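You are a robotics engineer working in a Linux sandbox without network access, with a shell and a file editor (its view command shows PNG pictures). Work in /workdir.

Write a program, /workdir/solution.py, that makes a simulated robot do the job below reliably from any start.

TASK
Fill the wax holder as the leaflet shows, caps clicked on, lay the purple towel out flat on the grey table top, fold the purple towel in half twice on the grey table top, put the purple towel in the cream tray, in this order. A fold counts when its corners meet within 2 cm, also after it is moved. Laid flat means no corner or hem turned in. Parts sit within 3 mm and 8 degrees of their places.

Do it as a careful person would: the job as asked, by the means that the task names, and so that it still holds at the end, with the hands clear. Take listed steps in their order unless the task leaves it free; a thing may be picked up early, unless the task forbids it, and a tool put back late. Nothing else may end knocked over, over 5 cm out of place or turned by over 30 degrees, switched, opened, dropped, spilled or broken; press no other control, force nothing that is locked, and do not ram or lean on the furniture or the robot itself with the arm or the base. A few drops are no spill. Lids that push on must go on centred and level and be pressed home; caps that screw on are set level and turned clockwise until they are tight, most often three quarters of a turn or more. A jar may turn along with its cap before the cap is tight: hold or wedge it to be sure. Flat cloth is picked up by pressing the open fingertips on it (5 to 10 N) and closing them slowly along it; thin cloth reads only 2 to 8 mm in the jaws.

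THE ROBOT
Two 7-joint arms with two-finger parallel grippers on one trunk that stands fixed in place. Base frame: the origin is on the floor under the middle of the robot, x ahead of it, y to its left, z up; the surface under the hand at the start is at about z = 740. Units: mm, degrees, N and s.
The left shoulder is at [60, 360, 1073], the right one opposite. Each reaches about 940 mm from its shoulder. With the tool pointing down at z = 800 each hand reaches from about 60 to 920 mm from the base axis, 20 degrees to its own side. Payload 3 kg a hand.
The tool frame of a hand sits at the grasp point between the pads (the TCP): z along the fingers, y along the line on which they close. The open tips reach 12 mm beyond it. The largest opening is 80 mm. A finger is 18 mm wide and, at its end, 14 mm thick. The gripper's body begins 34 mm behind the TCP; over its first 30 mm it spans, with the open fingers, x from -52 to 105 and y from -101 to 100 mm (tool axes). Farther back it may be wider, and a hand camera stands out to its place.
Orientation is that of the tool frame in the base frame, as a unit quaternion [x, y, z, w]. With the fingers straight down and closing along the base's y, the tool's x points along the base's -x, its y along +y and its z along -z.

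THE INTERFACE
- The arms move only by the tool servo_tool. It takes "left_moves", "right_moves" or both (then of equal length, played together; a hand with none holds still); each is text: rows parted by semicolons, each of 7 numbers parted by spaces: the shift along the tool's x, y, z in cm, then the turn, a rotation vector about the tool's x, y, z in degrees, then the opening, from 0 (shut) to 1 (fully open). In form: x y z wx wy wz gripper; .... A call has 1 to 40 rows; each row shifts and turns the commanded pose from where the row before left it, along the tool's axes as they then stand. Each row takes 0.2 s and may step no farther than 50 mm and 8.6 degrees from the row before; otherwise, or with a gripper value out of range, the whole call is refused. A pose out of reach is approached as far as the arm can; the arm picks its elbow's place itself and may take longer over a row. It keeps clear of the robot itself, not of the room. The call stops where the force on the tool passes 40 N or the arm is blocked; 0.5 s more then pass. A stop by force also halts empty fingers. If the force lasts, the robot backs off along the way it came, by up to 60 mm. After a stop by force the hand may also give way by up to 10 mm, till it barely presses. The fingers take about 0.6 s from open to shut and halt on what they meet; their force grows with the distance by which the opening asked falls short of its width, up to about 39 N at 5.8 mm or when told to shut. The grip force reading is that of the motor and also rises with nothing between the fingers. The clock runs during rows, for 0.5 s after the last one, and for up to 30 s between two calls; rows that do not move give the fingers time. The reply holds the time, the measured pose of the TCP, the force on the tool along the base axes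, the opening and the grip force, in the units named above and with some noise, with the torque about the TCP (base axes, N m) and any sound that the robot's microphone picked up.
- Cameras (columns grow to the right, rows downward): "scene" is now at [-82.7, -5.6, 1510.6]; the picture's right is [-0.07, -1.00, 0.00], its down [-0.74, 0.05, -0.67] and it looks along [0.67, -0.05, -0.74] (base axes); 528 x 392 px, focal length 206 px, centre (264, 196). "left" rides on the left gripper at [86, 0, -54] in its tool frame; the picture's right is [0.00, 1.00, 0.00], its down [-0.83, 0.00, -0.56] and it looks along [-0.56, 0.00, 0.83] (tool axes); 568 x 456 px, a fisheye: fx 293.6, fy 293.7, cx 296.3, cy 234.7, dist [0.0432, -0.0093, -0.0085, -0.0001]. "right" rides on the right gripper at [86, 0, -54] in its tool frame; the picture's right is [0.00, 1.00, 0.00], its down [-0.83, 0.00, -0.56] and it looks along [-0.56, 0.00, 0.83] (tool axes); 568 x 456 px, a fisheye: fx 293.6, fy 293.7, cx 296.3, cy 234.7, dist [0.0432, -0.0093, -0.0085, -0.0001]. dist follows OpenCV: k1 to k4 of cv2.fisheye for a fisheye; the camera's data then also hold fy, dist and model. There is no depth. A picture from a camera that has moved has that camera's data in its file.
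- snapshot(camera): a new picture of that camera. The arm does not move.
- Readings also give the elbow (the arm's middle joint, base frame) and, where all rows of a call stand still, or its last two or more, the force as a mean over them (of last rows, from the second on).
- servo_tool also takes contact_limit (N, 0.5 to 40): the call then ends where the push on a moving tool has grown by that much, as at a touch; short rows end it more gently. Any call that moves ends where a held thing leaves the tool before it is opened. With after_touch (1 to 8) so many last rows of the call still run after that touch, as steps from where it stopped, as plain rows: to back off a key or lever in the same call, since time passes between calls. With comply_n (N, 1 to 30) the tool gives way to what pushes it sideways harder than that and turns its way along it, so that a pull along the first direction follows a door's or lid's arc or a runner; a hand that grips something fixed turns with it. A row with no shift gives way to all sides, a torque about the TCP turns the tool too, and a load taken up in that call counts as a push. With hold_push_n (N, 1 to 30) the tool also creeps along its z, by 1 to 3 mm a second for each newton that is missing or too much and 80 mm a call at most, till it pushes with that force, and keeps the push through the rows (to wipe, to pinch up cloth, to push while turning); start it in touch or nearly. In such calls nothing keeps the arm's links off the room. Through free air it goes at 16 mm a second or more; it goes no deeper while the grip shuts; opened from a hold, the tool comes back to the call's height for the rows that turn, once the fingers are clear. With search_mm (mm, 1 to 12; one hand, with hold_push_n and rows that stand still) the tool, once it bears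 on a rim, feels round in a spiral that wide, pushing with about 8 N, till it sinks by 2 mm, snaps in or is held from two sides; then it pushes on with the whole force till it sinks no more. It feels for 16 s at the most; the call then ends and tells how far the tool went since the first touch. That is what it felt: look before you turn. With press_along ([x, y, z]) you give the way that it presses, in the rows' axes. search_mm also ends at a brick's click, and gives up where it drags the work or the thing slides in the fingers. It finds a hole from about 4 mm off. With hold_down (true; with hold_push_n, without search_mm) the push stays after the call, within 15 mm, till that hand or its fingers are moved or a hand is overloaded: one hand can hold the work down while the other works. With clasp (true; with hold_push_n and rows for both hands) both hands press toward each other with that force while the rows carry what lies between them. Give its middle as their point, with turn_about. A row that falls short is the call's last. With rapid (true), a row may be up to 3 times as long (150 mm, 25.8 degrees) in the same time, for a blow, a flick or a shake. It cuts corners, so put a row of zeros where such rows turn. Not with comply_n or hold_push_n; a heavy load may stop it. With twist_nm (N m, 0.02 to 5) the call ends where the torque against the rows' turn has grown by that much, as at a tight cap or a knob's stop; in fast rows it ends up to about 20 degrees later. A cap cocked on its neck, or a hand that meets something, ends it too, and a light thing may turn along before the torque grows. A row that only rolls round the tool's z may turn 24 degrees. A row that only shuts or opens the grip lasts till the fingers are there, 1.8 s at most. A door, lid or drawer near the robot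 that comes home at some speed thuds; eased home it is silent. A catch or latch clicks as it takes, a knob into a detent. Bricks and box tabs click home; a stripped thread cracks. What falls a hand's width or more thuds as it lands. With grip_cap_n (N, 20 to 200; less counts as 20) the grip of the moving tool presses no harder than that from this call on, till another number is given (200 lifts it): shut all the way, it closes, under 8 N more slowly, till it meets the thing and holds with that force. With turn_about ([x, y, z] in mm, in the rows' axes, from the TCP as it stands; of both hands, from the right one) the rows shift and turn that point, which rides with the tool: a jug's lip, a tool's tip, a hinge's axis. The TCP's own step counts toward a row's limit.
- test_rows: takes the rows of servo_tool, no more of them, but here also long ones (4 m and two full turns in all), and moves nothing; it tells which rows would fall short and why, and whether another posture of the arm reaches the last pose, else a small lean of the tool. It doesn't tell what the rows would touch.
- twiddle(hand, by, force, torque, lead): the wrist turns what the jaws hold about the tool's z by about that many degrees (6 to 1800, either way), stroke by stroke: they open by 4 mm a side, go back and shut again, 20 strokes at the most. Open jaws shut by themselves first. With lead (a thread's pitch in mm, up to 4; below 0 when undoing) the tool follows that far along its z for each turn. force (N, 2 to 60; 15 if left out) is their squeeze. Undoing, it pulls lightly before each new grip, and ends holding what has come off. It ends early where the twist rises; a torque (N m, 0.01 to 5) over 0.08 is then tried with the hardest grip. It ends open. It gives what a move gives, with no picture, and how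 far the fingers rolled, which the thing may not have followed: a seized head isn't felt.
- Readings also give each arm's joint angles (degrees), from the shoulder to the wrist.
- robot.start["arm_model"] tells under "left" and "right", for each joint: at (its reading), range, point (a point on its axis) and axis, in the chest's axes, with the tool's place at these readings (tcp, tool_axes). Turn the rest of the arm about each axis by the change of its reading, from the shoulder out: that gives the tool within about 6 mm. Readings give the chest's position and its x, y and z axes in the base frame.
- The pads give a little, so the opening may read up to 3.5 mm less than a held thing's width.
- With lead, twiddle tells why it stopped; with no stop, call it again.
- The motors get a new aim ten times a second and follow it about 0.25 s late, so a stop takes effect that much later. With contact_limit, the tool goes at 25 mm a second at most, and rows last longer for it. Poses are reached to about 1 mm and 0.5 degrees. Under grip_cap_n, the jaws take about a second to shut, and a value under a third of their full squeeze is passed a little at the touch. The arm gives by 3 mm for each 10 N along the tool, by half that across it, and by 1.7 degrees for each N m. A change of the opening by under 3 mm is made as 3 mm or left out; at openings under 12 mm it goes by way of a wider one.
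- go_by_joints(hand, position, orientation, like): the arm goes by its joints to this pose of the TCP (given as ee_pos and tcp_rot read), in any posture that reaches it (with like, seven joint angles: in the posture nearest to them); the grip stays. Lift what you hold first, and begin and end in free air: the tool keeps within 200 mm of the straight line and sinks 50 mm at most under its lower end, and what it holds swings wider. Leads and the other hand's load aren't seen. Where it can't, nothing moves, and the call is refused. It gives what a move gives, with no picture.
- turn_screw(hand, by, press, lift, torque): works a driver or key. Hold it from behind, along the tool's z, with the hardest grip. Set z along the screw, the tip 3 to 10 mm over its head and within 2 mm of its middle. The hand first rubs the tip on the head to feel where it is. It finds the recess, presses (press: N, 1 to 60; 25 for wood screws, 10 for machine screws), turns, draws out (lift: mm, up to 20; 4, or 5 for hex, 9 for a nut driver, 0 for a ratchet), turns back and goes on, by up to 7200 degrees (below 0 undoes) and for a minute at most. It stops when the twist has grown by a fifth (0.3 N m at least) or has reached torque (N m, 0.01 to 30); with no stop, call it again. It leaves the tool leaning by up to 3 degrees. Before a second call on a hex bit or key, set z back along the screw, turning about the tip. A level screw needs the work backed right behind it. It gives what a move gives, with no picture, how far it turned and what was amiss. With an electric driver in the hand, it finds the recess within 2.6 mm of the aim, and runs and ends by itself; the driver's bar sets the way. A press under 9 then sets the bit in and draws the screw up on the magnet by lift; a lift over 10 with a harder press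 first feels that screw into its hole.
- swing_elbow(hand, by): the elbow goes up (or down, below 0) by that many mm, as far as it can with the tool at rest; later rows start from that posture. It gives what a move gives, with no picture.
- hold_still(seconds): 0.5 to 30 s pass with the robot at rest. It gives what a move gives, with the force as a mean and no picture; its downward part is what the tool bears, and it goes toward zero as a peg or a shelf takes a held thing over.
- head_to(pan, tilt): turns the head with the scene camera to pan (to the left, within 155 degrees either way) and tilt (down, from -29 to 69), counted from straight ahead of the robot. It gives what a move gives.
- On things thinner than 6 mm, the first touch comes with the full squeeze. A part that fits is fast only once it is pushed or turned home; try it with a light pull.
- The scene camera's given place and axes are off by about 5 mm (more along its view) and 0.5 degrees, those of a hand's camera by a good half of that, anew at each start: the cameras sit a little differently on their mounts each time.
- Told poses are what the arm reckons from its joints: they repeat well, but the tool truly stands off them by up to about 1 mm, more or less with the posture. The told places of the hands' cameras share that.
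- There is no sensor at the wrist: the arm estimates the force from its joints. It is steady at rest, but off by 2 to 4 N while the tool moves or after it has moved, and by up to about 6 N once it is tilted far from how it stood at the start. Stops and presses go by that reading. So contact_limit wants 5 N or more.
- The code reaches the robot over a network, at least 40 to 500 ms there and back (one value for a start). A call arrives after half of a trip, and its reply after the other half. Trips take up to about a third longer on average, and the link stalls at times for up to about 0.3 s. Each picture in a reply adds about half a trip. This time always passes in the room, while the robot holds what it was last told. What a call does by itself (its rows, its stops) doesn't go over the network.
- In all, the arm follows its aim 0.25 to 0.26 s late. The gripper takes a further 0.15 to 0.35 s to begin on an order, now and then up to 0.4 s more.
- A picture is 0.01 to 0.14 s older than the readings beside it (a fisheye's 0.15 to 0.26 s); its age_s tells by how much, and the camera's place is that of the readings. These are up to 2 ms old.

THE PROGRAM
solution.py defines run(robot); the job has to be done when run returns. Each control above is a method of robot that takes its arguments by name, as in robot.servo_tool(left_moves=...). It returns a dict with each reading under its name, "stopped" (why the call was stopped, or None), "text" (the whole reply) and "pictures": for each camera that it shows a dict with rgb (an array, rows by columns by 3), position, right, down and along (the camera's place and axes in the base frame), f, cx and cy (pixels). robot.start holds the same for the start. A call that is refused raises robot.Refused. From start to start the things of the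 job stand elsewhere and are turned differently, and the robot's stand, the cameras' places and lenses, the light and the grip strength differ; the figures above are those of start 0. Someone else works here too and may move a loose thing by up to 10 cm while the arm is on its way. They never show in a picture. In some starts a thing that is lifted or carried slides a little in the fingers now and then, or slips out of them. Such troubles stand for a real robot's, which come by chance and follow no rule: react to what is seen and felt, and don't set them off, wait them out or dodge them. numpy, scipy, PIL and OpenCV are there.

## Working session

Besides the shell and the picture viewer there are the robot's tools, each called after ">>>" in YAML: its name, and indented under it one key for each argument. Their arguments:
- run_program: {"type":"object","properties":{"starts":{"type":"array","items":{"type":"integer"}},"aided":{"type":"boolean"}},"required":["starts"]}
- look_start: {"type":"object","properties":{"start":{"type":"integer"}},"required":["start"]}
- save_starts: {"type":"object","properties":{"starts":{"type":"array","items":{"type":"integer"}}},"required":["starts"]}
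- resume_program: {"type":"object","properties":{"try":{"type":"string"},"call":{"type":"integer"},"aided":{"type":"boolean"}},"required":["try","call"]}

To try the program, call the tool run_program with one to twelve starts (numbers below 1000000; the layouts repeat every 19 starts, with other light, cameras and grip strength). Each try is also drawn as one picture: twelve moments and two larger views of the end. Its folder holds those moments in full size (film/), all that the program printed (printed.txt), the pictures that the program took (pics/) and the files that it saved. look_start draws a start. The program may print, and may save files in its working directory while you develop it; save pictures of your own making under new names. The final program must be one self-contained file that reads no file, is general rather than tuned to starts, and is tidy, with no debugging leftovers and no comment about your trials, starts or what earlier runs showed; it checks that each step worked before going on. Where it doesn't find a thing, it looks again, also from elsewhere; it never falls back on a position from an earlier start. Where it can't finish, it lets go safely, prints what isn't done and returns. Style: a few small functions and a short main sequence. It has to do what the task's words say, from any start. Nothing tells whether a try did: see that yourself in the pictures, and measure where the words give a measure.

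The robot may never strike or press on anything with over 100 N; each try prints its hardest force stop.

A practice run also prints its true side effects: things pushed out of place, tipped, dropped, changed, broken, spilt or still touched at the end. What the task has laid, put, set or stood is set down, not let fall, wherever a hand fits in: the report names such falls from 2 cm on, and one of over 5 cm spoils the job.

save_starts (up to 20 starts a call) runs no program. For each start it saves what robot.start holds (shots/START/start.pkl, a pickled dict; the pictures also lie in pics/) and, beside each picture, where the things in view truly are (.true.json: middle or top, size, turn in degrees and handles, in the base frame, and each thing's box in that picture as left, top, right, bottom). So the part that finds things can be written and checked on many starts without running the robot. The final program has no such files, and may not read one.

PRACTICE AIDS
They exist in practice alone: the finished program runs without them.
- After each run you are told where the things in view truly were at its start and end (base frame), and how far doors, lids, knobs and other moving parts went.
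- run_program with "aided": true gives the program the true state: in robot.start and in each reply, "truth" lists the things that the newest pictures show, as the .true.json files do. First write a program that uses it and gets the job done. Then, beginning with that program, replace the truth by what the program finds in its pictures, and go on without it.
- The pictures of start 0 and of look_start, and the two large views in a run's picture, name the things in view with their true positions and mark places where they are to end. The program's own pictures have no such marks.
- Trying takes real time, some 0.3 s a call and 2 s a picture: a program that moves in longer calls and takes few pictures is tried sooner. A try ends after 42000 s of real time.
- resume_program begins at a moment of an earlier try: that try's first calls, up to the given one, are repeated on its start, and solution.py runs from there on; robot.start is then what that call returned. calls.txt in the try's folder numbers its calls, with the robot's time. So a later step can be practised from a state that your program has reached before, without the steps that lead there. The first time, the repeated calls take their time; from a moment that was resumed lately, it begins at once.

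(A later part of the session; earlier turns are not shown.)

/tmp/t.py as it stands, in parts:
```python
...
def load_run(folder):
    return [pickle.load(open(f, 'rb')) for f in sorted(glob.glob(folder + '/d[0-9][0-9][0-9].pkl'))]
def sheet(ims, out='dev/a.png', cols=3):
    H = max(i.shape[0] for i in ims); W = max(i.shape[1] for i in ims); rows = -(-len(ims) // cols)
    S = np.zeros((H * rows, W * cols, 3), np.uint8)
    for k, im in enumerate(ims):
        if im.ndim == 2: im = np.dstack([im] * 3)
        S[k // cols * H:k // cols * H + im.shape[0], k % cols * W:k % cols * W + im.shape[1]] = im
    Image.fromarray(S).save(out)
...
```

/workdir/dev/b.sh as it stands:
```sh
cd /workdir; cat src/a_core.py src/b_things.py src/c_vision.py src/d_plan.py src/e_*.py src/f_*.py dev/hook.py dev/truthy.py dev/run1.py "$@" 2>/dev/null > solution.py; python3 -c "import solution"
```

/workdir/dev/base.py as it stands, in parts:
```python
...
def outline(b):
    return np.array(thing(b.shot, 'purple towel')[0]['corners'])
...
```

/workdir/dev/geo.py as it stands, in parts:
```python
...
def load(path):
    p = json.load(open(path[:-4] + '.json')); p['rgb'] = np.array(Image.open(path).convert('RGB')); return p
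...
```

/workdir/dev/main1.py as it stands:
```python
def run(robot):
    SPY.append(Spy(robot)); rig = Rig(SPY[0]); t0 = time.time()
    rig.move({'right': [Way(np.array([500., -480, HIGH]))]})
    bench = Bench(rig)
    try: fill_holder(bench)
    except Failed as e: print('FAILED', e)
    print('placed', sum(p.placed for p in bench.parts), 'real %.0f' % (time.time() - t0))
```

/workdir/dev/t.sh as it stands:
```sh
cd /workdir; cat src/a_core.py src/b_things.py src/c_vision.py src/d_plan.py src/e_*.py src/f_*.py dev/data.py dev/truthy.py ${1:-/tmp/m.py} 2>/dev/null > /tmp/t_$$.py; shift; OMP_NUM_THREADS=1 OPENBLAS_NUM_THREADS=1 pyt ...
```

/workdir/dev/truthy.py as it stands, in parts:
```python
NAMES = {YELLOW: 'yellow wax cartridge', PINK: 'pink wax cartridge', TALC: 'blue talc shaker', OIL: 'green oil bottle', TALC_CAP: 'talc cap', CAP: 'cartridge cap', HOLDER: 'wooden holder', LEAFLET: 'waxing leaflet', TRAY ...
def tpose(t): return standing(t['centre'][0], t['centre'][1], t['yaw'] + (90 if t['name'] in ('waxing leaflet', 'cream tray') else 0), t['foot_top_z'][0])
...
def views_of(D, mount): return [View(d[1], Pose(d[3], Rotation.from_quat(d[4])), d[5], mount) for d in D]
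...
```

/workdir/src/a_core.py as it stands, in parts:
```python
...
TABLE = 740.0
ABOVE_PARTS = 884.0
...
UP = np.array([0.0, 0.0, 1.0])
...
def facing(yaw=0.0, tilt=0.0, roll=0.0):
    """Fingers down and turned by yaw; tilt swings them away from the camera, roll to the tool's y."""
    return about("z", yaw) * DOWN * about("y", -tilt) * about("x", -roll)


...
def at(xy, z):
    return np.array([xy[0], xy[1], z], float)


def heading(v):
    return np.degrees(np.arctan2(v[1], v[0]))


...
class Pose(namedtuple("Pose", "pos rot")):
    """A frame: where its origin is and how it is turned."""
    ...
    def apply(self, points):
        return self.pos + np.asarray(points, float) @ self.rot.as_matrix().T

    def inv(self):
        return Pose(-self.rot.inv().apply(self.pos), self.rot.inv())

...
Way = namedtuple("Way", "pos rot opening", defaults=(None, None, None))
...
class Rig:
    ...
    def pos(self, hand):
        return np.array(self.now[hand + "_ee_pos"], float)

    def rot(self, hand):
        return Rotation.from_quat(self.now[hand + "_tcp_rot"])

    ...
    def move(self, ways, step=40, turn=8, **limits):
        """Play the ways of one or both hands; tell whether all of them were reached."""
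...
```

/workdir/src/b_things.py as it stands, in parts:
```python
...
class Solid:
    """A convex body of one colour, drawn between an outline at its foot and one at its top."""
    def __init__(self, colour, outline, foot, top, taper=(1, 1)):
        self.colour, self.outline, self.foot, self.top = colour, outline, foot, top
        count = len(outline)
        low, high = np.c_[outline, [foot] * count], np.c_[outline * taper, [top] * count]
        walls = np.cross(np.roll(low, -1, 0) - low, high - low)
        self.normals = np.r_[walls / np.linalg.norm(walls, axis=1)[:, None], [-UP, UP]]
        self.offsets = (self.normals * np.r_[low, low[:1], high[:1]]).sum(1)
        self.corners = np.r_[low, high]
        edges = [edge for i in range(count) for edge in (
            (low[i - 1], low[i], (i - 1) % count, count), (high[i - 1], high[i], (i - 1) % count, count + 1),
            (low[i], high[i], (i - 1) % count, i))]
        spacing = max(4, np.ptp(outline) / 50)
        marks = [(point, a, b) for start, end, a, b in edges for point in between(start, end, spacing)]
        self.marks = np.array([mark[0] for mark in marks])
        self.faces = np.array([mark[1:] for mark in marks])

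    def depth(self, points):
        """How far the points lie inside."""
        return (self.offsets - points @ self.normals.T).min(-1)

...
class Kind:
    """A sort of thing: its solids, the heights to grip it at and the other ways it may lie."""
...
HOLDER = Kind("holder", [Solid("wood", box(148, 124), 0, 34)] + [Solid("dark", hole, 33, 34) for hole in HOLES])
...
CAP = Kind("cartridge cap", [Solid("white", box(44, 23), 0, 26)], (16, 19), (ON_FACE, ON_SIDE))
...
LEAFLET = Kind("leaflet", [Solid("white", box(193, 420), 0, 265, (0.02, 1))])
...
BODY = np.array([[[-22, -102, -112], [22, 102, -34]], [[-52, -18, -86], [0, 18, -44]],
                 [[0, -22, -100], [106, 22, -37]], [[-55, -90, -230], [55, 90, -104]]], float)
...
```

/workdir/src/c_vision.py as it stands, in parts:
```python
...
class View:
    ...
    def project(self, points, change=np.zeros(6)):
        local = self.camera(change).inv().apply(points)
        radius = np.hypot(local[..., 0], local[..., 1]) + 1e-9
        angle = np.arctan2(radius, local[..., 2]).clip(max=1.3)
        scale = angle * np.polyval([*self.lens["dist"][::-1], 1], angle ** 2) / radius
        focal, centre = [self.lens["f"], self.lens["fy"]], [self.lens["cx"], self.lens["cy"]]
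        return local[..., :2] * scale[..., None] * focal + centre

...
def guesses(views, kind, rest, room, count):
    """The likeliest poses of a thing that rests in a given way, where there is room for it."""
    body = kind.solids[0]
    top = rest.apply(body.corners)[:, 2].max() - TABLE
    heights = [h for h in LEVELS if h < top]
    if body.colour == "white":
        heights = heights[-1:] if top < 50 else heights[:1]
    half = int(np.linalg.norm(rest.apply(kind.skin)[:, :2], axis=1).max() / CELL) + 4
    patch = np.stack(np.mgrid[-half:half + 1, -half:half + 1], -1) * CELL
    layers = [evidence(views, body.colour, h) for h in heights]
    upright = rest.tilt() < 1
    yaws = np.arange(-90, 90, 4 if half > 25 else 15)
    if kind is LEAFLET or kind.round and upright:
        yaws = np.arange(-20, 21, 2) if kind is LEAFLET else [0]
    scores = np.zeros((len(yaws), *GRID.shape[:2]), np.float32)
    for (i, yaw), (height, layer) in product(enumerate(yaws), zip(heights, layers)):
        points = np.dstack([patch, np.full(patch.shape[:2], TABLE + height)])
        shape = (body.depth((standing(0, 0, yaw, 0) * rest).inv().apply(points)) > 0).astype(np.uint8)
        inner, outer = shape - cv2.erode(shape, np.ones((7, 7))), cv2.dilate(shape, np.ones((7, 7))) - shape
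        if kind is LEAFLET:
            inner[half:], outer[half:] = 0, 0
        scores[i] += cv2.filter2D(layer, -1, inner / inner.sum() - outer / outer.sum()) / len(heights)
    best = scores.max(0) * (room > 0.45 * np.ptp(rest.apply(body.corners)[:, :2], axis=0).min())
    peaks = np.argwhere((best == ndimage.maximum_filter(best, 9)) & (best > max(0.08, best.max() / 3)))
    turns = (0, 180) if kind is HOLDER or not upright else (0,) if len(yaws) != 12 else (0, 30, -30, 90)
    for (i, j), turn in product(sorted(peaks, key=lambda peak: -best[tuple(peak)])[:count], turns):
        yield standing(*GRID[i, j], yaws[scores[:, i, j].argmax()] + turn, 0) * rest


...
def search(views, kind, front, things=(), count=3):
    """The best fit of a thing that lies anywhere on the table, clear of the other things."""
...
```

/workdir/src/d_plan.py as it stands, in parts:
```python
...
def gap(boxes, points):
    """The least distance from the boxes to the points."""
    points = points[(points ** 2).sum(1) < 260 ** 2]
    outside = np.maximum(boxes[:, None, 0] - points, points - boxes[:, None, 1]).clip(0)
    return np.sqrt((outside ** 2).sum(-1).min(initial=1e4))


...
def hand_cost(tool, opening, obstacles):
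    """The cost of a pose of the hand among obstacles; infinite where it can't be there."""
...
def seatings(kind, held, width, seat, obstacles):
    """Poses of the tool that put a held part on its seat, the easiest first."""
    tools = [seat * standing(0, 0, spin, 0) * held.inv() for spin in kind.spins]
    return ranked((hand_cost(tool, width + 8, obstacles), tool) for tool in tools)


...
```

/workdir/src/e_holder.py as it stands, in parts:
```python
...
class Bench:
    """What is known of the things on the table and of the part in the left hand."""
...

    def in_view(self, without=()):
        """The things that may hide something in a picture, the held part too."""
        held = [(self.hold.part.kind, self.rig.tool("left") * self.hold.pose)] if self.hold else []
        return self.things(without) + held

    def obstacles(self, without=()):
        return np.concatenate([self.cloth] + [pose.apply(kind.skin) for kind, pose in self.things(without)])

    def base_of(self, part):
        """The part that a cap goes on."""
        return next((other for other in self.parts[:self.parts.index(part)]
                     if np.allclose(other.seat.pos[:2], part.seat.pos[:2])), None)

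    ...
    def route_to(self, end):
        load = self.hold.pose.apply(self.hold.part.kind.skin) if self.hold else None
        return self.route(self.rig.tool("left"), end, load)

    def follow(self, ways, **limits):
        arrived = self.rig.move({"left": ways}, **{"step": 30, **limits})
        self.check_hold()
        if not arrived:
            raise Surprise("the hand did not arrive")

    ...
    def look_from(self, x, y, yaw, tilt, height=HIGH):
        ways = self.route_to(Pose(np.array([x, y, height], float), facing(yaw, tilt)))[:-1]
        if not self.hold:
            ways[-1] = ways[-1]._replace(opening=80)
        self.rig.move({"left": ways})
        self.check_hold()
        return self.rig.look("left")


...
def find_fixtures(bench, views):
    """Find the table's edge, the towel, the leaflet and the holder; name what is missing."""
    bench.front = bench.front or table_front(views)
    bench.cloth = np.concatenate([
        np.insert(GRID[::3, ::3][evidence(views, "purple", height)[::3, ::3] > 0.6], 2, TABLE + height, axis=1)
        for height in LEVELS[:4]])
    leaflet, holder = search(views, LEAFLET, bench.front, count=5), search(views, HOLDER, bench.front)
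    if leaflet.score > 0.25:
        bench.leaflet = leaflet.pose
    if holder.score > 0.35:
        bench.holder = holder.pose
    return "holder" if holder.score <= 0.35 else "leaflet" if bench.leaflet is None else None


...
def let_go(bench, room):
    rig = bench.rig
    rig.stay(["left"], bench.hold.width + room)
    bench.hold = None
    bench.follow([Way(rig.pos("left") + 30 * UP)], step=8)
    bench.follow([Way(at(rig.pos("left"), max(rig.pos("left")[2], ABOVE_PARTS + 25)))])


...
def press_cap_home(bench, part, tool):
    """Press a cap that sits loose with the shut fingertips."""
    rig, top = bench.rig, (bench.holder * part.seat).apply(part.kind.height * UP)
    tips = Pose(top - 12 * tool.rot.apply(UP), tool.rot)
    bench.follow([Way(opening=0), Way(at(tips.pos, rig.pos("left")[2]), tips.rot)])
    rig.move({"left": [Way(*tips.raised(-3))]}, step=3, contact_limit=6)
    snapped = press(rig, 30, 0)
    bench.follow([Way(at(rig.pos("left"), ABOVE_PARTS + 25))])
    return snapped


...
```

```bash
cd /workdir && python3 - <<'EOF'
import re
p='src/e_holder.py'; s=open(p).read()
s=s.replace('''        ways = self.route_to(Pose(np.array([x, y, height], float), facing(yaw, tilt)))[:-1]
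        if not self.hold:
            ways[-1] = ways[-1]._replace(opening=80)
''','''        tool = Pose(np.array([x, y, height], float), facing(yaw, tilt))
        ways = self.route_to(tool)[:None if hand_cost(tool, 80, self.obstacles()) < 10 else -1]
        if not self.hold:
            ways[1] = ways[1]._replace(opening=80)
''')
s=s.replace('''    bench.follow([Way(rig.pos("left") + 30 * UP)], step=8)
    bench.follow([Way(at(rig.pos("left"), max(rig.pos("left")[2], ABOVE_PARTS + 25)))])
''','''    rig.move({"left": [Way(rig.pos("left") + 30 * UP)]}, step=8)
    rig.move({"left": [Way(at(rig.pos("left"), max(rig.pos("left")[2], ABOVE_PARTS + 25)))]})
''')
s=s.replace('''    leaflet, holder = search(views, LEAFLET, bench.front, count=5), search(views, HOLDER, bench.front)
''','''    leaflet, holder = search(views, LEAFLET, bench.front, count=5), search(views, bench.filled_holder(), bench.front)
''')
s=s.replace('''    def in_view(self, without=()):''','''    def filled_holder(self):
        return Kind("holder", HOLDER.solids + [solid.shifted(part.seat.pos) for part in self.parts if part.placed
                                               for solid in part.kind.solids])

    def in_view(self, without=()):''')
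s=s.replace('''    bench.follow([Way(at(rig.pos("left"), ABOVE_PARTS + 25))])
    return snapped
''','''    rig.move({"left": [Way(at(rig.pos("left"), ABOVE_PARTS + 25))]})
    return snapped
''')
open(p,'w').write(s)
p='src/b_things.py'; s=open(p).read()
s=s.replace('''        self.colour, self.outline, self.foot, self.top = colour, outline, foot, top
''','''        self.colour, self.outline, self.foot, self.top = colour, outline, foot, top
        middle = outline.mean(0)
''')
s=s.replace('''        self.colour, self.outline, self.foot, self.top = colour, outline, foot, top
        middle = outline.mean(0)
        count = len(outline)
        low, high = np.c_[outline, [foot] * count], np.c_[outline * taper, [top] * count]
''','''        self.colour, self.outline, self.foot, self.top, self.taper = colour, outline, foot, top, taper
        count, middle = len(outline), outline.mean(0)
        low, high = np.c_[outline, [foot] * count], np.c_[middle + (outline - middle) * taper, [top] * count]
''')
s=s.replace('''    def depth(self, points):''','''    def shifted(self, by):
        return Solid(self.colour, self.outline + by[:2], self.foot + by[2], self.top + by[2], self.taper)

    def depth(self, points):''')
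open(p,'w').write(s)
p='src/c_vision.py'; s=open(p).read()
s=s.replace('''    top = rest.apply(body.corners)[:, 2].max() - TABLE''','''    top = rest.apply(body.corners)[:, 2].max() - TABLE''')
s=s.replace('''(0, 180) if kind is HOLDER or not upright''','''(0, 180) if body.colour == "wood" or not upright''')
open(p,'w').write(s)
EOF
sh dev/b.sh dev/main1.py
```

```text
(no output)
```

>>> run_program:
  starts: [114,116,118,120]
  aided: true

```text
start 114: the program ran to its end; ended at 312 s after 207 calls; force stops 0; side effects: none; picture: runs/034_start114/film.png
truly, at the start (base frame, mm): wooden holder middle [481.0, 319.0, 757.0], turned -90.0 degrees; yellow wax cartridge middle [759.0, 122.0, 800.0], turned 152.0 degrees; pink wax cartridge middle [592.0, 348.0, 800.0], turned -95.0 degrees; green oil bottle middle [751.0, 357.0, 788.0], turned -103.0 degrees; blue talc shaker middle [667.0, 192.0, 780.0], turned 85.0 degrees; cartridge cap middle [614.0, 282.0, 753.0], turned -4.0 degrees; cartridge cap middle [600.0, 142.0, 753.0], turned -19.0 degrees; talc cap middle [625.0, 460.0, 748.0], turned -159.0 degrees; purple towel middle [575.0, -109.0, 766.0], its own corners [[517.0, -181.0, 743.0], [609.0, -105.0, 742.0], [653.0, 21.0, 756.0], [438.0, -97.0, 744.0]], 27% lying open; grey table top top [760.0, -50.0, 740.0], turned -90.0 degrees; cream tray inside top [565.0, -385.0, 744.0], turned -90.0 degrees; cream tray middle [565.0, -385.0, 754.0], turned -90.0 degrees
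truly, at the end (base frame, mm): wooden holder middle [481.0, 319.0, 757.0], turned -90.0 degrees; yellow wax cartridge middle [514.0, 355.0, 806.0], turned 90.0 degrees; pink wax cartridge middle [514.0, 283.0, 806.0], turned -90.0 degrees; green oil bottle middle [456.0, 354.0, 794.0], turned -54.0 degrees; blue talc shaker middle [456.0, 282.0, 786.0], turned -176.0 degrees; cartridge cap middle [514.0, 355.0, 859.0], turned 90.0 degrees; cartridge cap middle [514.0, 283.0, 859.0], turned -90.0 degrees; talc cap middle [456.0, 282.0, 825.0], turned -127.0 degrees; purple towel middle [575.0, -109.0, 766.0], its own corners [[517.0, -181.0, 743.0], [609.0, -105.0, 742.0], [653.0, 21.0, 756.0], [438.0, -97.0, 744.0]], 27% lying open; grey table top top [760.0, -50.0, 740.0], turned -90.0 degrees; cream tray inside top [565.0, -385.0, 744.0], turned -90.0 degrees; cream tray middle [565.0, -385.0, 754.0], turned -90.0 degrees
placed 7 real 264

start 116: the program ran to its end; ended at 724 s after 343 calls; force stops 0; side effects: none; picture: runs/034_start116/film.png
truly, at the start (base frame, mm): wooden holder middle [316.0, 310.0, 757.0], turned -102.0 degrees; yellow wax cartridge middle [580.0, 12.0, 800.0], turned -19.0 degrees; pink wax cartridge middle [520.0, 346.0, 800.0], turned 45.0 degrees; green oil bottle middle [302.0, 458.0, 788.0], turned 22.0 degrees; blue talc shaker middle [502.0, 137.0, 780.0], turned 127.0 degrees; cartridge cap middle [447.0, 420.0, 753.0], turned -33.0 degrees; cartridge cap middle [296.0, 116.0, 753.0], turned -75.0 degrees; talc cap middle [617.0, 130.0, 748.0], turned -87.0 degrees; purple towel middle [391.0, -99.0, 769.0], its own corners [[330.0, -164.0, 743.0], [423.0, -90.0, 743.0], [477.0, 33.0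, 752.0], [260.0, -73.0, 750.0]], 26% lying open; grey table top top [560.0, -50.0, 740.0], turned -90.0 degrees; cream tray inside top [365.0, -385.0, 744.0], turned -90.0 degrees; waxing leaflet middle [789.0, 75.0, 873.0], turned -94.0 degrees
truly, at the end (base frame, mm): wooden holder middle [316.0, 310.0, 757.0], turned -102.0 degrees; yellow wax cartridge middle [355.0, 339.0, 806.0], turned -102.0 degrees; pink wax cartridge middle [340.0, 268.0, 806.0], turned 78.0 degrees; green oil bottle middle [302.0, 458.0, 788.0], turned 22.0 degrees; blue talc shaker middle [558.0, 287.0, 780.0], turned -156.0 degrees; cartridge cap middle [447.0, 420.0, 753.0], turned -33.0 degrees; cartridge cap middle [296.0, 116.0, 753.0], turned -75.0 degrees; talc cap middle [617.0, 130.0, 748.0], turned -87.0 degrees; purple towel middle [391.0, -99.0, 769.0], its own corners [[330.0, -164.0, 743.0], [423.0, -90.0, 743.0], [477.0, 33.0, 752.0], [260.0, -73.0, 750.0]], 26% lying open; grey table top top [560.0, -50.0, 740.0], turned -90.0 degrees; cream tray inside top [365.0, -385.0, 744.0], turned -90.0 degrees; waxing leaflet middle [789.0, 75.0, 873.0], turned -94.0 degrees; cream tray middle [365.0, -385.0, 754.0], turned -90.0 degrees
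looking again: the part slipped out
FAILED the talc shaker is not in its place
placed 2 real 517

start 118: the program ran to its end; ended at 355 s after 190 calls; force stops 0; side effects: none; picture: runs/034_start118/film.png
truly, at the start (base frame, mm): wooden holder middle [592.0, 266.0, 757.0], turned 142.0 degrees; yellow wax cartridge middle [572.0, 105.0, 800.0], turned -87.0 degrees; pink wax cartridge middle [636.0, 99.0, 800.0], turned -173.0 degrees; green oil bottle middle [639.0, 435.0, 788.0], turned 152.0 degrees; blue talc shaker middle [881.0, 86.0, 780.0], turned -55.0 degrees; cartridge cap middle [744.0, 124.0, 753.0], turned 27.0 degrees; cartridge cap middle [737.0, 258.0, 753.0], turned -62.0 degrees; talc cap middle [808.0, 297.0, 748.0], turned 152.0 degrees; purple towel middle [643.0, -114.0, 770.0], its own corners [[589.0, -187.0, 743.0], [670.0, -99.0, 743.0], [703.0, 32.0, 756.0], [521.0, -140.0, 743.0]], 25% lying open; grey table top top [810.0, -100.0, 740.0], turned -90.0 degrees; cream tray inside top [615.0, -435.0, 744.0], turned -90.0 degrees; cream tray middle [615.0, -435.0, 754.0], turned -90.0 degrees
truly, at the end (base frame, mm): wooden holder middle [570.0, 273.0, 757.0], turned 131.0 degrees; yellow wax cartridge middle [569.0, 225.0, 806.0], turned 131.0 degrees; pink wax cartridge middle [523.0, 279.0, 806.0], turned 131.0 degrees; green oil bottle middle [614.0, 262.0, 794.0], turned 56.0 degrees; blue talc shaker middle [565.0, 317.0, 786.0], turned 155.0 degrees; cartridge cap middle [583.0, 402.0, 751.0], turned 64.0 degrees; cartridge cap middle [737.0, 258.0, 753.0], turned -62.0 degrees; talc cap middle [565.0, 317.0, 825.0], turned 163.0 degrees; purple towel middle [643.0, -114.0, 770.0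], its own corners [[589.0, -187.0, 743.0], [670.0, -99.0, 743.0], [703.0, 32.0, 756.0], [521.0, -140.0, 743.0]], 25% lying open; grey table top top [810.0, -100.0, 740.0], turned -90.0 degrees; cream tray inside top [615.0, -435.0, 744.0], turned -90.0 degrees; cream tray middle [615.0, -435.0, 754.0], turned -90.0 degrees
SLID pink cartridge [0.1,-0.2,4.6] [0.1,0.6,0.0]
SLID talc shaker [1.2,-0.2,-1.7] [0.2,0.2,0.1]
SLID cartridge cap [-8.2,0.7,1.9] [0.0,-0.4,0.0]
looking again: the holder is not where it was
looking again: the part slipped out
FAILED the cartridge cap can't be reached
placed 5 real 286

start 120: the program ran to its end; ended at 682 s after 376 calls; force stops 0; side effects: none; picture: runs/034_start120/film.png
truly, at the start (base frame, mm): wooden holder middle [366.0, 387.0, 757.0], turned -90.0 degrees; yellow wax cartridge middle [550.0, 378.0, 800.0], turned 96.0 degrees; pink wax cartridge middle [376.0, 239.0, 800.0], turned 179.0 degrees; green oil bottle middle [644.0, 166.0, 788.0], turned 165.0 degrees; blue talc shaker middle [367.0, 534.0, 780.0], turned 45.0 degrees; cartridge cap middle [543.0, 235.0, 753.0], turned -35.0 degrees; cartridge cap middle [698.0, 281.0, 753.0], turned 116.0 degrees; talc cap middle [543.0, 552.0, 748.0], turned 67.0 degrees; purple towel middle [467.0, 20.0, 770.0], its own corners [[388.0, -28.0, 743.0], [499.0, 10.0, 744.0], [585.0, 123.0, 756.0], [338.0, 65.0, 746.0]], 26% lying open; grey table top top [660.0, 50.0, 740.0], turned -90.0 degrees; cream tray inside top [465.0, -285.0, 744.0], turned -90.0 degrees; waxing leaflet middle [859.0, 170.0, 873.0], turned -88.0 degrees; cream tray middle [465.0, -285.0, 754.0], turned -90.0 degrees
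truly, at the end (base frame, mm): wooden holder middle [365.0, 387.0, 757.0], turned -90.0 degrees; yellow wax cartridge middle [397.0, 424.0, 806.0], turned 90.0 degrees; pink wax cartridge middle [396.0, 352.0, 806.0], turned 90.0 degrees; green oil bottle middle [644.0, 166.0, 788.0], turned 165.0 degrees; blue talc shaker middle [580.0, 392.0, 780.0], turned 15.0 degrees; cartridge cap middle [543.0, 235.0, 753.0], turned -35.0 degrees; cartridge cap middle [698.0, 281.0, 753.0], turned 116.0 degrees; talc cap middle [543.0, 552.0, 748.0], turned 67.0 degrees; purple towel middle [467.0, 20.0, 770.0], its own corners [[388.0, -28.0, 743.0], [499.0, 10.0, 744.0], [585.0, 123.0, 756.0], [338.0, 65.0, 746.0]], 26% lying open; grey table top top [660.0, 50.0, 740.0], turned -90.0 degrees; cream tray inside top [465.0, -285.0, 744.0], turned -90.0 degrees; waxing leaflet middle [859.0, 170.0, 873.0], turned -88.0 degrees; cream tray middle [465.0, -285.0, 754.0], turned -90.0 degrees
looking again: the talc shaker is not where it was
FAILED the talc shaker is not in its place
placed 2 real 527
```

```bash
cd /workdir && cut -c1-250 runs/034_start118/log.txt | grep -v 'hold_still\|snapshot' | tail -75
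```

```text
133 servo_tool {'contact_limit': 9} | l n12 [636.9,263.5,837.6] F[-0.1,0.1,4.0] w19.8/19.9 j[-7,28,16,119,-13,34,-110] t258.0 []
   # lower_in 6.8s 
134 servo_tool {} | l n1 [635.8,263.4,835.5] F[1.8,-0.7,2.1] w28.2/0.0 j[-7,28,16,120,-13,34,-110] t259.4 []
135 servo_tool {} | l n4 [636.7,263.6,865.3] F[2.2,-1.4,-1.1] w28.2/0.0 j[-8,24,18,120,-11,37,-111] t261.0 []
136 servo_tool {} | l n2 [636.2,263.9,908.7] F[1.6,-2.0,0.0] w28.2/0.0 j[-9,20,19,120,-9,42,-113] t262.2 []
   # look d033
   # fit oil bottle -> [636.4,263.1,746.0] y142 t0 d[0.3,-0.4,0.0] sc 0.57 n68
   # sits_right 1.2s True
   # put_down 16.8s 
139 test_rows {} tNone ['every row is in reach']
   # choose_grip 2.1s talc cap c16 [808.2,296.4,755.2] y61 t175 side 0
140 servo_tool {} | l n15 [808.3,296.4,787.6] F[0.5,0.1,0.1] w57.9/0.2 j[-6,60,14,68,-9,55,-112] t269.8 []
   # look d034
   # fit talc cap -> [807.9,296.3,740.0] y1 t0 d[-0.3,-0.0,0.0] sc 0.97 n74
143 servo_tool {'contact_limit': 8} | l n3 [808.0,295.8,755.8] F[2.3,-1.3,1.0] w57.9/0.0 j[-5,64,14,66,-10,54,-112] t273.9 []
144 servo_tool {} | l n1 [808.0,295.8,755.8] F[2.1,-1.2,0.9] w43.5/20.0 j[-5,64,14,66,-10,54,-112] t275.9 []
   # look d035
   # fit talc cap -> [808.8,297.1,740.8] y1 t1 d[0.6,1.0,0.8] sc 0.88 n74
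   # pick_up 9.5s 
147 test_rows {} tNone ['every row is in reach']
148 servo_tool {} | l n15 [581.4,308.1,903.6] F[2.1,-0.5,0.5] w43.5/20.5 j[-14,12,18,132,2,38,-96] t282.3 []
   # look d036
   # fit talc cap -> [580.0,308.2,888.0] y22 t1 d[-0.4,-1.3,-0.3] sc 0.86 n73
   # fit holder -> [592.0,265.4,740.0] y141 t0 d[0.2,-0.2,0.0] sc 0.82 n196
   # fit talc shaker -> [579.8,308.2,746.0] y141 t0 d[-0.2,0.0,0.0] sc 0.47 n69
151 servo_tool {} | l n4 [579.8,307.8,848.7] F[-0.2,-0.7,1.9] w43.5/19.3 j[-12,18,17,133,-2,30,-93] t285.8 []
   # look d037
   # fit holder -> [592.0,265.3,740.0] y141 t0 d[0.0,-0.2,0.0] sc 0.83 n168
   # fit talc shaker -> [579.8,308.0,746.0] y141 t0 d[-0.2,0.0,0.0] sc 0.42 n47
154 servo_tool {} | l n1 [579.9,306.9,847.0] F[1.0,-0.8,2.5] w43.5/20.2 j[-13,19,17,133,-1,30,-94] t288.7 []
155 servo_tool {'contact_limit': 9} | l n6 [580.2,307.9,833.0] F[-0.8,1.4,2.8] w43.5/19.9 j[-12,21,17,133,-2,28,-94] t290.9 ["stopped in row 6 (left hand): the force on the tool changed by as much as was asked; the commanded pose now lies on the row'
   # lower_in 6.6s 
156 servo_tool {'hold_push_n': 26, 'press_along': [0.08345451236026075, -0.001968200756477155, 0.9965096439836864]} | l n8 [581.5,308.0,828.7] F[-5.0,-1.4,25.3] w43.5/19.9 j[-12,22,16,132,-2,27,-93] t293.3 ['heard: snap']
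   # press 3.1s True
157 servo_tool {} | l n1 [581.6,308.0,829.0] F[3.8,-0.7,2.8] w51.5/0.1 j[-12,21,16,132,-2,27,-93] t295.5 []
158 servo_tool {} | l n4 [580.2,308.6,847.9] F[2.1,-0.5,-0.3] w51.5/0.0 j[-13,19,17,133,-1,30,-94] t297.1 []
159 servo_tool {} | l n2 [580.4,308.3,909.6] F[1.0,-1.2,1.4] w51.5/0.0 j[-15,10,19,132,2,38,-96] t298.4 []
   # look d038
   # fit talc cap -> [579.1,307.8,815.8] y141 t0 d[-1.0,-0.3,-0.2] sc 0.71 n74
   # sits_right 1.3s True
   # put_down 21.4s 
162 test_rows {} tNone ['every row is in reach']
   # choose_grip 2.3s cartridge cap c11 [743.9,123.4,756.0] y27 t180 side 0
163 servo_tool {} | l n18 [745.0,124.5,796.3] F[1.0,0.3,3.1] w36.5/0.1 j[3,54,20,81,-22,49,-122] t306.5 []
   # look d039
   # fit cartridge cap -> [743.7,123.8,740.0] y27 t0 d[-0.1,0.4,0.0] sc 0.89 n34
166 servo_tool {'contact_limit': 8} | l n3 [744.2,123.5,755.3] F[-0.2,-1.7,1.8] w36.5/0.1 j[4,59,19,79,-23,46,-122] t310.9 []
167 servo_tool {} | l n1 [744.1,123.5,755.5] F[0.9,-0.4,1.4] w23.0/19.4 j[4,59,19,79,-23,46,-122] t312.3 []
   # look d040
   # fit cartridge cap -> [743.9,123.3,740.3] y27 t0 d[0.0,-0.2,0.3] sc 0.93 n48
   # pick_up 9.7s 
170 test_rows {} tNone ['every row is in reach']
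171 servo_tool {} | l n25 [600.6,216.8,900.4] F[2.1,-1.7,0.9] w22.1/20.3 j[6,16,9,125,-4,40,-21] t321.1 []
   # look d041
   # fit cartridge cap -> [607.8,212.1,883.2] y141 t0 d[6.9,-4.6,-2.0] sc 0.24 n47
   # SLID
   # fit holder -> [585.0,267.0,740.0] y139 t0 d[-7.0,1.7,0.0] sc 0.14 n159
   # put_down RAISED Surprise('the holder is not where it was')
174 servo_tool {} | l n14 [538.6,330.1,1060.6] F[0.4,-1.3,1.7] w22.1/20.4 j[-1,-2,4,120,1,76,3] t326.6 []
   # look d042
177 servo_tool {} | l n9 [709.3,380.4,1059.0] F[1.4,-0.2,0.7] w0.0/16.4 j[-3,26,2,83,-1,82,-1] t330.6 ['heard: thud', 'stopped in row 8 (left hand): the held thing left the tool; the commanded pose is now the measured one']
179 servo_tool {} | l n8 [539.5,329.9,1058.9] F[1.2,-1.1,1.4] w79.7/0.1 j[-1,-2,4,120,1,76,3] t336.7 []
   # look d043
182 servo_tool {} | l n9 [720.4,379.6,1060.0] F[1.3,-1.4,0.5] w79.7/0.1 j[-3,27,2,80,-1,83,-1] t341.1 []
   # look d044
185 servo_tool {} | l n19 [679.6,200.0,1060.5] F[0.2,-0.1,1.4] w79.7/0.0 j[6,20,15,93,-20,74,-64] t347.5 []
   # look d045
188 servo_tool {} | l n17 [700.0,300.6,1059.9] F[1.3,0.9,0.2] w79.7/0.0 j[-10,9,16,116,-13,37,-155] t353.5 []
   # look d046
   # search 0.3s leaflet [1035.9,-14.4,740.0] y-2 t0 sc 0.86
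   # search 3.5s holder [569.7,272.9,740.0] y131 t0 sc 0.65
   # search 0.6s cartridge cap [594.1,396.0,751.5] y-116 t90 sc 0.97
   # search 0.5s cartridge cap [737.0,257.4,740.0] y-62 t0 sc 0.96
   # choose_grip RAISED Failed("the cartridge cap can't be reached")
   # pick_up RAISED Failed("the cartridge cap can't be reached")
```

```bash
cd /workdir && cut -c1-200 runs/034_start116/log.txt | grep  'choose_grip\|RAISED\|test_rows\|search.*talc sh' | head -40; cut -c1-200 runs/034_start120/log.txt | grep  'choose_grip\|RAISED\|test_rows\|search.*talc sh' | head -40
```

```text
   # search 0.7s talc shaker [501.5,136.4,740.0] y4 t0 sc 0.79
20 test_rows {} tNone ['every row is in reach']
   # choose_grip 4.6s yellow cartridge c48 [578.1,10.9,833.0] y158 t180 side 0
28 test_rows {} tNone ['every row is in reach']
42 test_rows {} tNone ['every row is in reach']
   # choose_grip 1.6s pink cartridge c51 [519.8,345.7,839.0] y44 t180 side 0
50 test_rows {} tNone ['every row is in reach']
66 test_rows {} tNone ['every row is in reach']
   # choose_grip 2.7s talc shaker c30 [501.5,136.4,800.0] y109 t180 side 0
74 test_rows {} tNone ['every row is in reach']
   # search 0.7s talc shaker [555.3,288.1,740.0] y24 t0 sc 0.68
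95 test_rows {} tNone ['every row is in reach']
   # choose_grip 5.2s talc shaker c30 [555.3,288.1,800.0] y129 t180 side 0
103 test_rows {} tNone ['every row is in reach']
   # search 0.6s talc shaker [555.4,287.6,740.0] y-21 t0 sc 0.68
124 test_rows {} tNone ['every row is in reach']
   # choose_grip 4.5s talc shaker c30 [555.4,287.6,800.0] y129 t180 side 0
132 test_rows {} tNone ['every row is in reach']
   # search 0.7s talc shaker [555.3,289.0,740.0] y14 t0 sc 0.68
155 test_rows {} tNone ['every row is in reach']
   # choose_grip 2.5s talc shaker c30 [555.3,289.0,800.0] y134 t180 side 0
163 test_rows {} tNone ['every row is in reach']
   # search 0.6s talc shaker [555.7,287.5,740.0] y33 t0 sc 0.67
184 test_rows {} tNone ['every row is in reach']
   # choose_grip 4.5s talc shaker c30 [555.7,287.5,800.0] y123 t180 side 0
192 test_rows {} tNone ['every row is in reach']
   # search 0.6s talc shaker [555.9,287.5,740.0] y6 t0 sc 0.67
213 test_rows {} tNone ['every row is in reach']
   # choose_grip 5.0s talc shaker c30 [555.9,287.5,800.0] y126 t180 side 0
221 test_rows {} tNone ['every row is in reach']
   # search 0.7s talc shaker [555.8,288.2,740.0] y-3 t0 sc 0.68
244 test_rows {} tNone ['every row is in reach']
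   # choose_grip 2.7s talc shaker c30 [555.8,288.2,800.0] y132 t180 side 0
252 test_rows {} tNone ['every row is in reach']
   # search 0.6s talc shaker [555.3,287.2,740.0] y7 t0 sc 0.68
273 test_rows {} tNone ['every row is in reach']
   # choose_grip 4.5s talc shaker c30 [555.3,287.2,800.0] y127 t180 side 0
281 test_rows {} tNone ['every row is in reach']
   # search 0.6s talc shaker [555.5,288.0,740.0] y-12 t0 sc 0.67
302 test_rows {} tNone ['every row is in reach']
   # search 1.0s talc shaker [366.3,533.5,740.0] y43 t0 sc 0.78
   # search 1.0s talc shaker [366.8,533.6,740.0] y-28 t0 sc 0.76
52 test_rows {} tNone ['every row is in reach']
   # choose_grip 1.8s yellow cartridge c47 [549.8,377.6,833.0] y94 t180 side 0
60 test_rows {} tNone ['every row is in reach']
74 test_rows {} tNone ['every row is in reach']
   # choose_grip 1.6s pink cartridge c51 [375.6,238.9,839.0] y-180 t180 side 0
82 test_rows {} tNone ['every row is in reach']
96 test_rows {} tNone ['every row is in reach']
   # choose_grip 3.2s talc shaker c31 [366.8,533.6,800.0] y137 t180 side 0
104 test_rows {} tNone ['every row is in reach']
   # search 0.6s talc shaker [580.4,391.7,740.0] y3 t0 sc 0.68
125 test_rows {} tNone ['every row is in reach']
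   # choose_grip 5.0s talc shaker c30 [580.4,391.7,800.0] y138 t180 side 0
133 test_rows {} tNone ['every row is in reach']
   # search 0.6s talc shaker [580.0,392.0,740.0] y-0 t0 sc 0.69
154 test_rows {} tNone ['every row is in reach']
   # choose_grip 5.0s talc shaker c30 [580.0,392.0,800.0] y135 t180 side 0
   # pick_up RAISED Surprise('the talc shaker is not where it was')
   # search 0.6s talc shaker [552.8,457.9,740.0] y-15 t0 sc 0.78
170 test_rows {} tNone ['every row is in reach']
   # choose_grip 4.4s talc shaker c30 [552.8,457.9,800.0] y150 t180 side 0
178 test_rows {} tNone ['every row is in reach']
   # search 0.6s talc shaker [574.8,391.4,740.0] y-4 t0 sc 0.69
201 test_rows {} tNone ['every row is in reach']
   # choose_grip 3.0s talc shaker c30 [574.8,391.4,800.0] y131 t180 side 0
209 test_rows {} tNone ['every row is in reach']
   # search 0.6s talc shaker [575.5,392.3,740.0] y0 t0 sc 0.69
230 test_rows {} tNone ['every row is in reach']
   # choose_grip 5.3s talc shaker c30 [575.5,392.3,800.0] y135 t180 side 0
238 test_rows {} tNone ['every row is in reach']
   # search 0.7s talc shaker [575.6,392.1,740.0] y9 t0 sc 0.68
259 test_rows {} tNone ['every row is in reach']
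   # choose_grip 5.4s talc shaker c30 [575.6,392.1,800.0] y144 t180 side 0
267 test_rows {} tNone ['every row is in reach']
   # search 0.6s talc shaker [576.1,392.9,740.0] y3 t0 sc 0.69
290 test_rows {} tNone ['every row is in reach']
   # choose_grip 3.2s talc shaker c30 [576.1,392.9,800.0] y138 t180 side 0
298 test_rows {} tNone ['every row is in reach']
   # search 0.6s talc shaker [580.0,391.9,740.0] y6 t0 sc 0.68
```

```bash
cd /workdir && python3 - <<'EOF'
import pickle, numpy as np, cv2
from PIL import Image
d=pickle.load(open('runs/033_start100/d042.pkl','rb'))
im=d[1]['rgb'][::-1,::-1]
Image.fromarray(cv2.resize(im,None,fx=2,fy=2,interpolation=cv2.INTER_CUBIC)).save('dev/a.png')
EOF
ls runs/ | head -60; ls pics
```

```text
002_start0
003_start0
004_start0
005_start0
006_start0
007_start0
008_start0
009_start0
010_start0
011_start0
012_start0
013_start0
014_start0
015_start0
016_start0
017_start0
018_start0
019_start0
020_start0
021_start0
022_start0
023_start0
024_start0
025_start0
026_start0
027_start0
028_start0
029_start100
029_start101
029_start102
029_start103
030_start101
030_start103
030_start104
030_start105
030_start106
030_start107
030_start108
030_start109
031_start2
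032_start100
033_start100
034_start114
034_start116
034_start118
034_start120
```

View /workdir/dev/a.png

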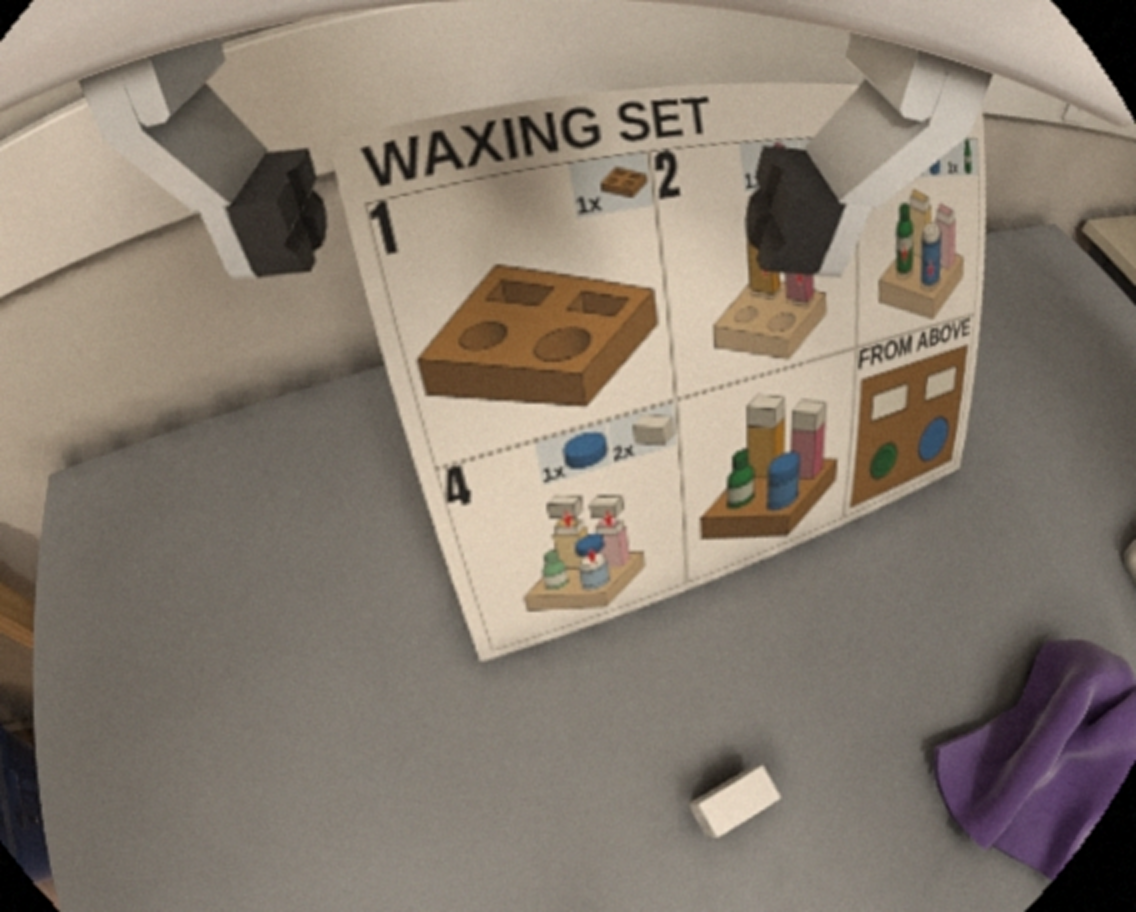

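```bash
cd /workdir && cat dev/layouts.py && cat > dev/p1.py <<'EOF'
def layout(s):
    T = []
    for f in glob.glob('shots/%d/pics/*.true.json' % s) + glob.glob('shots/%d/*.true.json' % s):
        j = json.load(open(f)); T += j if isinstance(j, list) else j.get('things', j.get('truth', []))
    out = {}
    for t in T:
        if 'centre' in t and 'size' in t: out[t['name'], tuple(np.round(np.array(t['centre']) / 10))] = t
    return list(out.values())
def bench_of(s):
    T = layout(s); b = Bench(None)
    by = lambda n: [t for t in T if t['name'] == n]
    b.holder = tpose(by('wooden holder')[0])
    lf = by('waxing leaflet'); b.leaflet = tpose(lf[0]) if lf else None
    caps = by('cartridge cap')
    for p in b.parts:
        l = by(NAMES[p.kind]) if p.kind is not CAP else caps
        p.pose = tpose(l.pop(0)) if l else None
    return b
if sys.argv[1:] and sys.argv[1] == 'seat':
  for s in range(19):
    b = bench_of(s); line = 's%d holder %s' % (s, np.round([*b.holder.pos[:2], heading(b.holder.rot.apply([1, 0, 0]))]))
    for part in b.parts:
        kind = part.kind; others = b.obstacles([part, b.base_of(part)]); best = []
        for height, tilt in product(kind.grips, range(-65, 66, 5)):
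            outline = [solid for solid in kind.solids if solid.foot < height - 8][-1].outline
            width = np.ptp(outline[:, 1]); held = Pose(height * UP, facing(0, tilt)).inv()
            if gap(BODY, held.apply(kind.skin)) < 2.5: continue
            o = seatings(kind, held, width, b.holder * part.seat, others)
            if o: best.append((o[0][0] + abs(tilt), height, tilt, heading(o[0][1].rot.apply([-1, 0, 0]))))
        best.sort(); line += ' | ' + ('%.0f h%d t%d y%.0f' % best[0] if best else 'NONE'); part.placed = True
    print(line)
EOF
time sh dev/t.sh dev/p1.py seat
```

```text
import json,glob,numpy as np
for s in range(19):
    T={}
    for c in ('scene','left','right'):
        for t in json.load(open(f'shots/{s}/pics/000_{c}.true.json'))['things']:
            k=t['name']
            if k=='cartridge cap': k+=str(t['centre'][:2])
            T[k]=t
    tb=T['grey table top']['top']; h=T.get('wooden holder'); l=T.get('waxing leaflet'); w=T['purple towel']
    f=lambda t: '(%d,%d,%d)'%(t['centre'][0],t['centre'][1],t['yaw']) if t else None
    print(s,'front',tb[0]-365,'ty',tb[1],'tyaw',T['grey table top']['yaw'],'tray',f(T.get('cream tray')),'hold',f(h),'leaf',f(l),'tw',w['own_corners'][2][:2],w['own_corners'][3][:2])
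    print('    ',' '.join(k[:6]+f(t) for k,t in T.items() if 'cartridge' in k or 'bottle' in k or 'talc' in k))
s0 holder [481. 319. -90.] | 6 h99 t0 y-90 | 9 h99 t0 y-90 | 27 h66 t20 y0 | 8 h92 t0 y0 | 16 h14 t5 y30 | 5 h19 t0 y-90 | 5 h19 t0 y-90
s1 holder [591. 407.  95.] | 1 h99 t0 y-85 | 4 h99 t0 y-85 | 32 h66 t20 y-160 | 15 h92 t0 y-175 | 17 h14 t5 y-145 | 5 h19 t0 y-85 | 5 h19 t0 y-85
s2 holder [ 316.  310. -102.] | 22 h99 t0 y-102 | 31 h99 t0 y-102 | NONE | 68 h92 t-10 y-12 | NONE | 26 h19 t0 y-102 | 27 h19 t0 y-102
s3 holder [683. 332. 180.] | 1 h99 t0 y-0 | 4 h99 t0 y-0 | 27 h66 t20 y-90 | 8 h92 t0 y-90 | 15 h14 t5 y-60 | 5 h19 t0 y-0 | 5 h19 t0 y-0
s4 holder [592. 266. 142.] | 0 h99 t0 y-38 | 4 h99 t0 y-38 | 30 h66 t15 y-128 | 8 h92 t0 y-128 | 15 h14 t5 y-98 | 4 h19 t0 y-38 | 4 h19 t0 y-38
s5 holder [491. 291. -64.] | 0 h99 t0 y-64 | 8 h99 t0 y-64 | 27 h66 t20 y26 | 8 h92 t0 y26 | 17 h14 t5 y56 | 4 h19 t0 y-64 | 4 h19 t0 y-64
s6 holder [366. 387. -90.] | 1 h99 t0 y-90 | 9 h99 t0 y-90 | NONE | 33 h92 t0 y0 | 49 h14 t0 y0 | 5 h19 t0 y-90 | 5 h19 t0 y-90
s7 holder [ 638.  472. -167.] | 1 h99 t0 y13 | 4 h99 t0 y13 | 27 h66 t20 y-77 | 8 h92 t0 y-77 | 15 h14 t5 y-47 | 5 h19 t0 y13 | 5 h19 t0 y13
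s8 holder [625. 269. 163.] | 1 h99 t0 y-17 | 4 h99 t0 y-17 | 27 h66 t20 y-107 | 8 h92 t0 y-107 | 15 h14 t5 y-77 | 5 h19 t0 y-17 | 5 h19 t0 y-17
s9 holder [532. 317. -85.] | 1 h99 t0 y-85 | 9 h99 t0 y-85 | 27 h66 t20 y5 | 8 h92 t0 y5 | 16 h14 t5 y35 | 5 h19 t0 y-85 | 5 h19 t0 y-85
s10 holder [466. 228. -91.] | 1 h99 t0 y-91 | 9 h99 t0 y-91 | 27 h66 t20 y-1 | 8 h92 t0 y-1 | 16 h14 t5 y29 | 5 h19 t0 y-91 | 5 h19 t0 y-91
s11 holder [577. 380.  74.] | 1 h99 t0 y-106 | 5 h99 t0 y-106 | 34 h66 t20 y-166 | 15 h92 t-5 y-46 | 20 h14 t5 y-166 | 5 h19 t0 y-106 | 5 h19 t0 y-106
s12 holder [448. 165.  -1.] | 1 h99 t0 y-1 | 6 h99 t0 y179 | 36 h66 t-30 y-91 | 15 h92 t-5 y-91 | 22 h14 t-15 y-61 | 5 h19 t0 y-1 | 5 h19 t0 y-1
s13 holder [492. 270. -67.] | 0 h99 t0 y-67 | 8 h99 t0 y-67 | 27 h66 t20 y23 | 8 h92 t0 y23 | 17 h14 t5 y53 | 4 h19 t0 y-67 | 4 h19 t0 y-67
s14 holder [586. 277. 114.] | 0 h99 t0 y-66 | 4 h99 t0 y-66 | 28 h66 t20 y-156 | 9 h92 t0 y-156 | 16 h14 t5 y-126 | 4 h19 t0 y-66 | 4 h19 t0 y-66
s15 holder [488. 534.   6.] | 1 h99 t0 y6 | 9 h99 t0 y6 | 30 h66 t20 y96 | 9 h92 t0 y81 | 22 h14 t-15 y-54 | 4 h19 t0 y6 | 5 h19 t0 y6
s16 holder [491. 331. -71.] | 1 h99 t0 y-71 | 9 h99 t0 y-71 | 27 h66 t20 y19 | 8 h92 t0 y19 | 17 h14 t5 y49 | 5 h19 t0 y-71 | 4 h19 t0 y-71
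s17 holder [390. 395. -79.] | 1 h99 t0 y-79 | 9 h99 t0 y-79 | 67 h66 t10 y11 | 24 h92 t0 y11 | 32 h14 t0 y41 | 5 h19 t0 y-79 | 5 h19 t0 y-79
s18 holder [529. 262. -86.] | 7 h99 t0 y-86 | 9 h99 t0 y-86 | 27 h66 t20 y4 | 8 h92 t0 y4 | 16 h14 t5 y34 | 5 h19 t0 y-86 | 5 h19 t0 y-86
real	0m26.362s
user	0m26.290s
sys	0m0.048s
```

```bash
cd /workdir && cat > /tmp/m.py <<'EOF'
D = load_run('runs/034_start118')
ims = []
for k in (40, 41, 42, 43, 45, 46):
    d = D[k - 1]; im = d[1]['rgb'][::-1, ::-1]
    if k > 42:
        v = views_of([d], d[6])[0]; p = v.project(np.array([583., 402, 751])); x, y = int(567 - p[0]), int(455 - p[1])
        im = cv2.resize(np.pad(im, ((60, 60), (60, 60), (0, 0)))[y + 20:y + 100, x + 10:x + 110], (500, 400), interpolation=cv2.INTER_CUBIC)
    else: im = cv2.resize(im[20:300, 100:450], (500, 400), interpolation=cv2.INTER_CUBIC)
    ims.append(im)
    print(k, [(t['centre'], t['yaw'], t.get('tilt')) for t in d[2] if t['name'] == 'cartridge cap'], d[3])
print([t for t in D[45][2] if t['name'] == 'cartridge cap'])
sheet(ims)
EOF
sh dev/t.sh
```

```text
40 [([744.0, 123.0, 753.0], 27.0, 0), ([737.0, 258.0, 753.0], -62.0, 0)] [744.1 123.5 755.5]
41 [([601.0, 217.0, 877.0], 141.0, 0), ([737.0, 258.0, 753.0], -62.0, 0)] [600.7 216.8 900.4]
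42 [([533.0, 330.0, 1038.0], -180.0, 14), ([737.0, 258.0, 753.0], -62.0, 0)] [ 538.7  330.  1060.5]
43 [([583.0, 402.0, 751.0], 64.0, 90), ([737.0, 258.0, 753.0], -62.0, 0)] [ 539.8  329.9 1059. ]
45 [([583.0, 402.0, 751.0], 64.0, 90), ([737.0, 258.0, 753.0], -62.0, 0)] [ 679.6  200.2 1060.8]
46 [([583.0, 402.0, 751.0], 64.0, 90), ([737.0, 258.0, 753.0], -62.0, 0)] [ 699.9  300.6 1059.9]
[{'name': 'cartridge cap', 'centre': [583.0, 402.0, 751.0], 'size': [44.0, 23.0, 26.0], 'yaw': 64.0, 'tilt': 90, 'foot_top_z': [740.0, 763.0]}, {'name': 'cartridge cap', 'centre': [737.0, 258.0, 753.0], 'size': [44.0, 23.0, 26.0], 'yaw': -62.0, 'tilt': 0, 'foot_top_z': [740.0, 766.0]}]dev/t.sh: line 1: shift: shift count out of range
```

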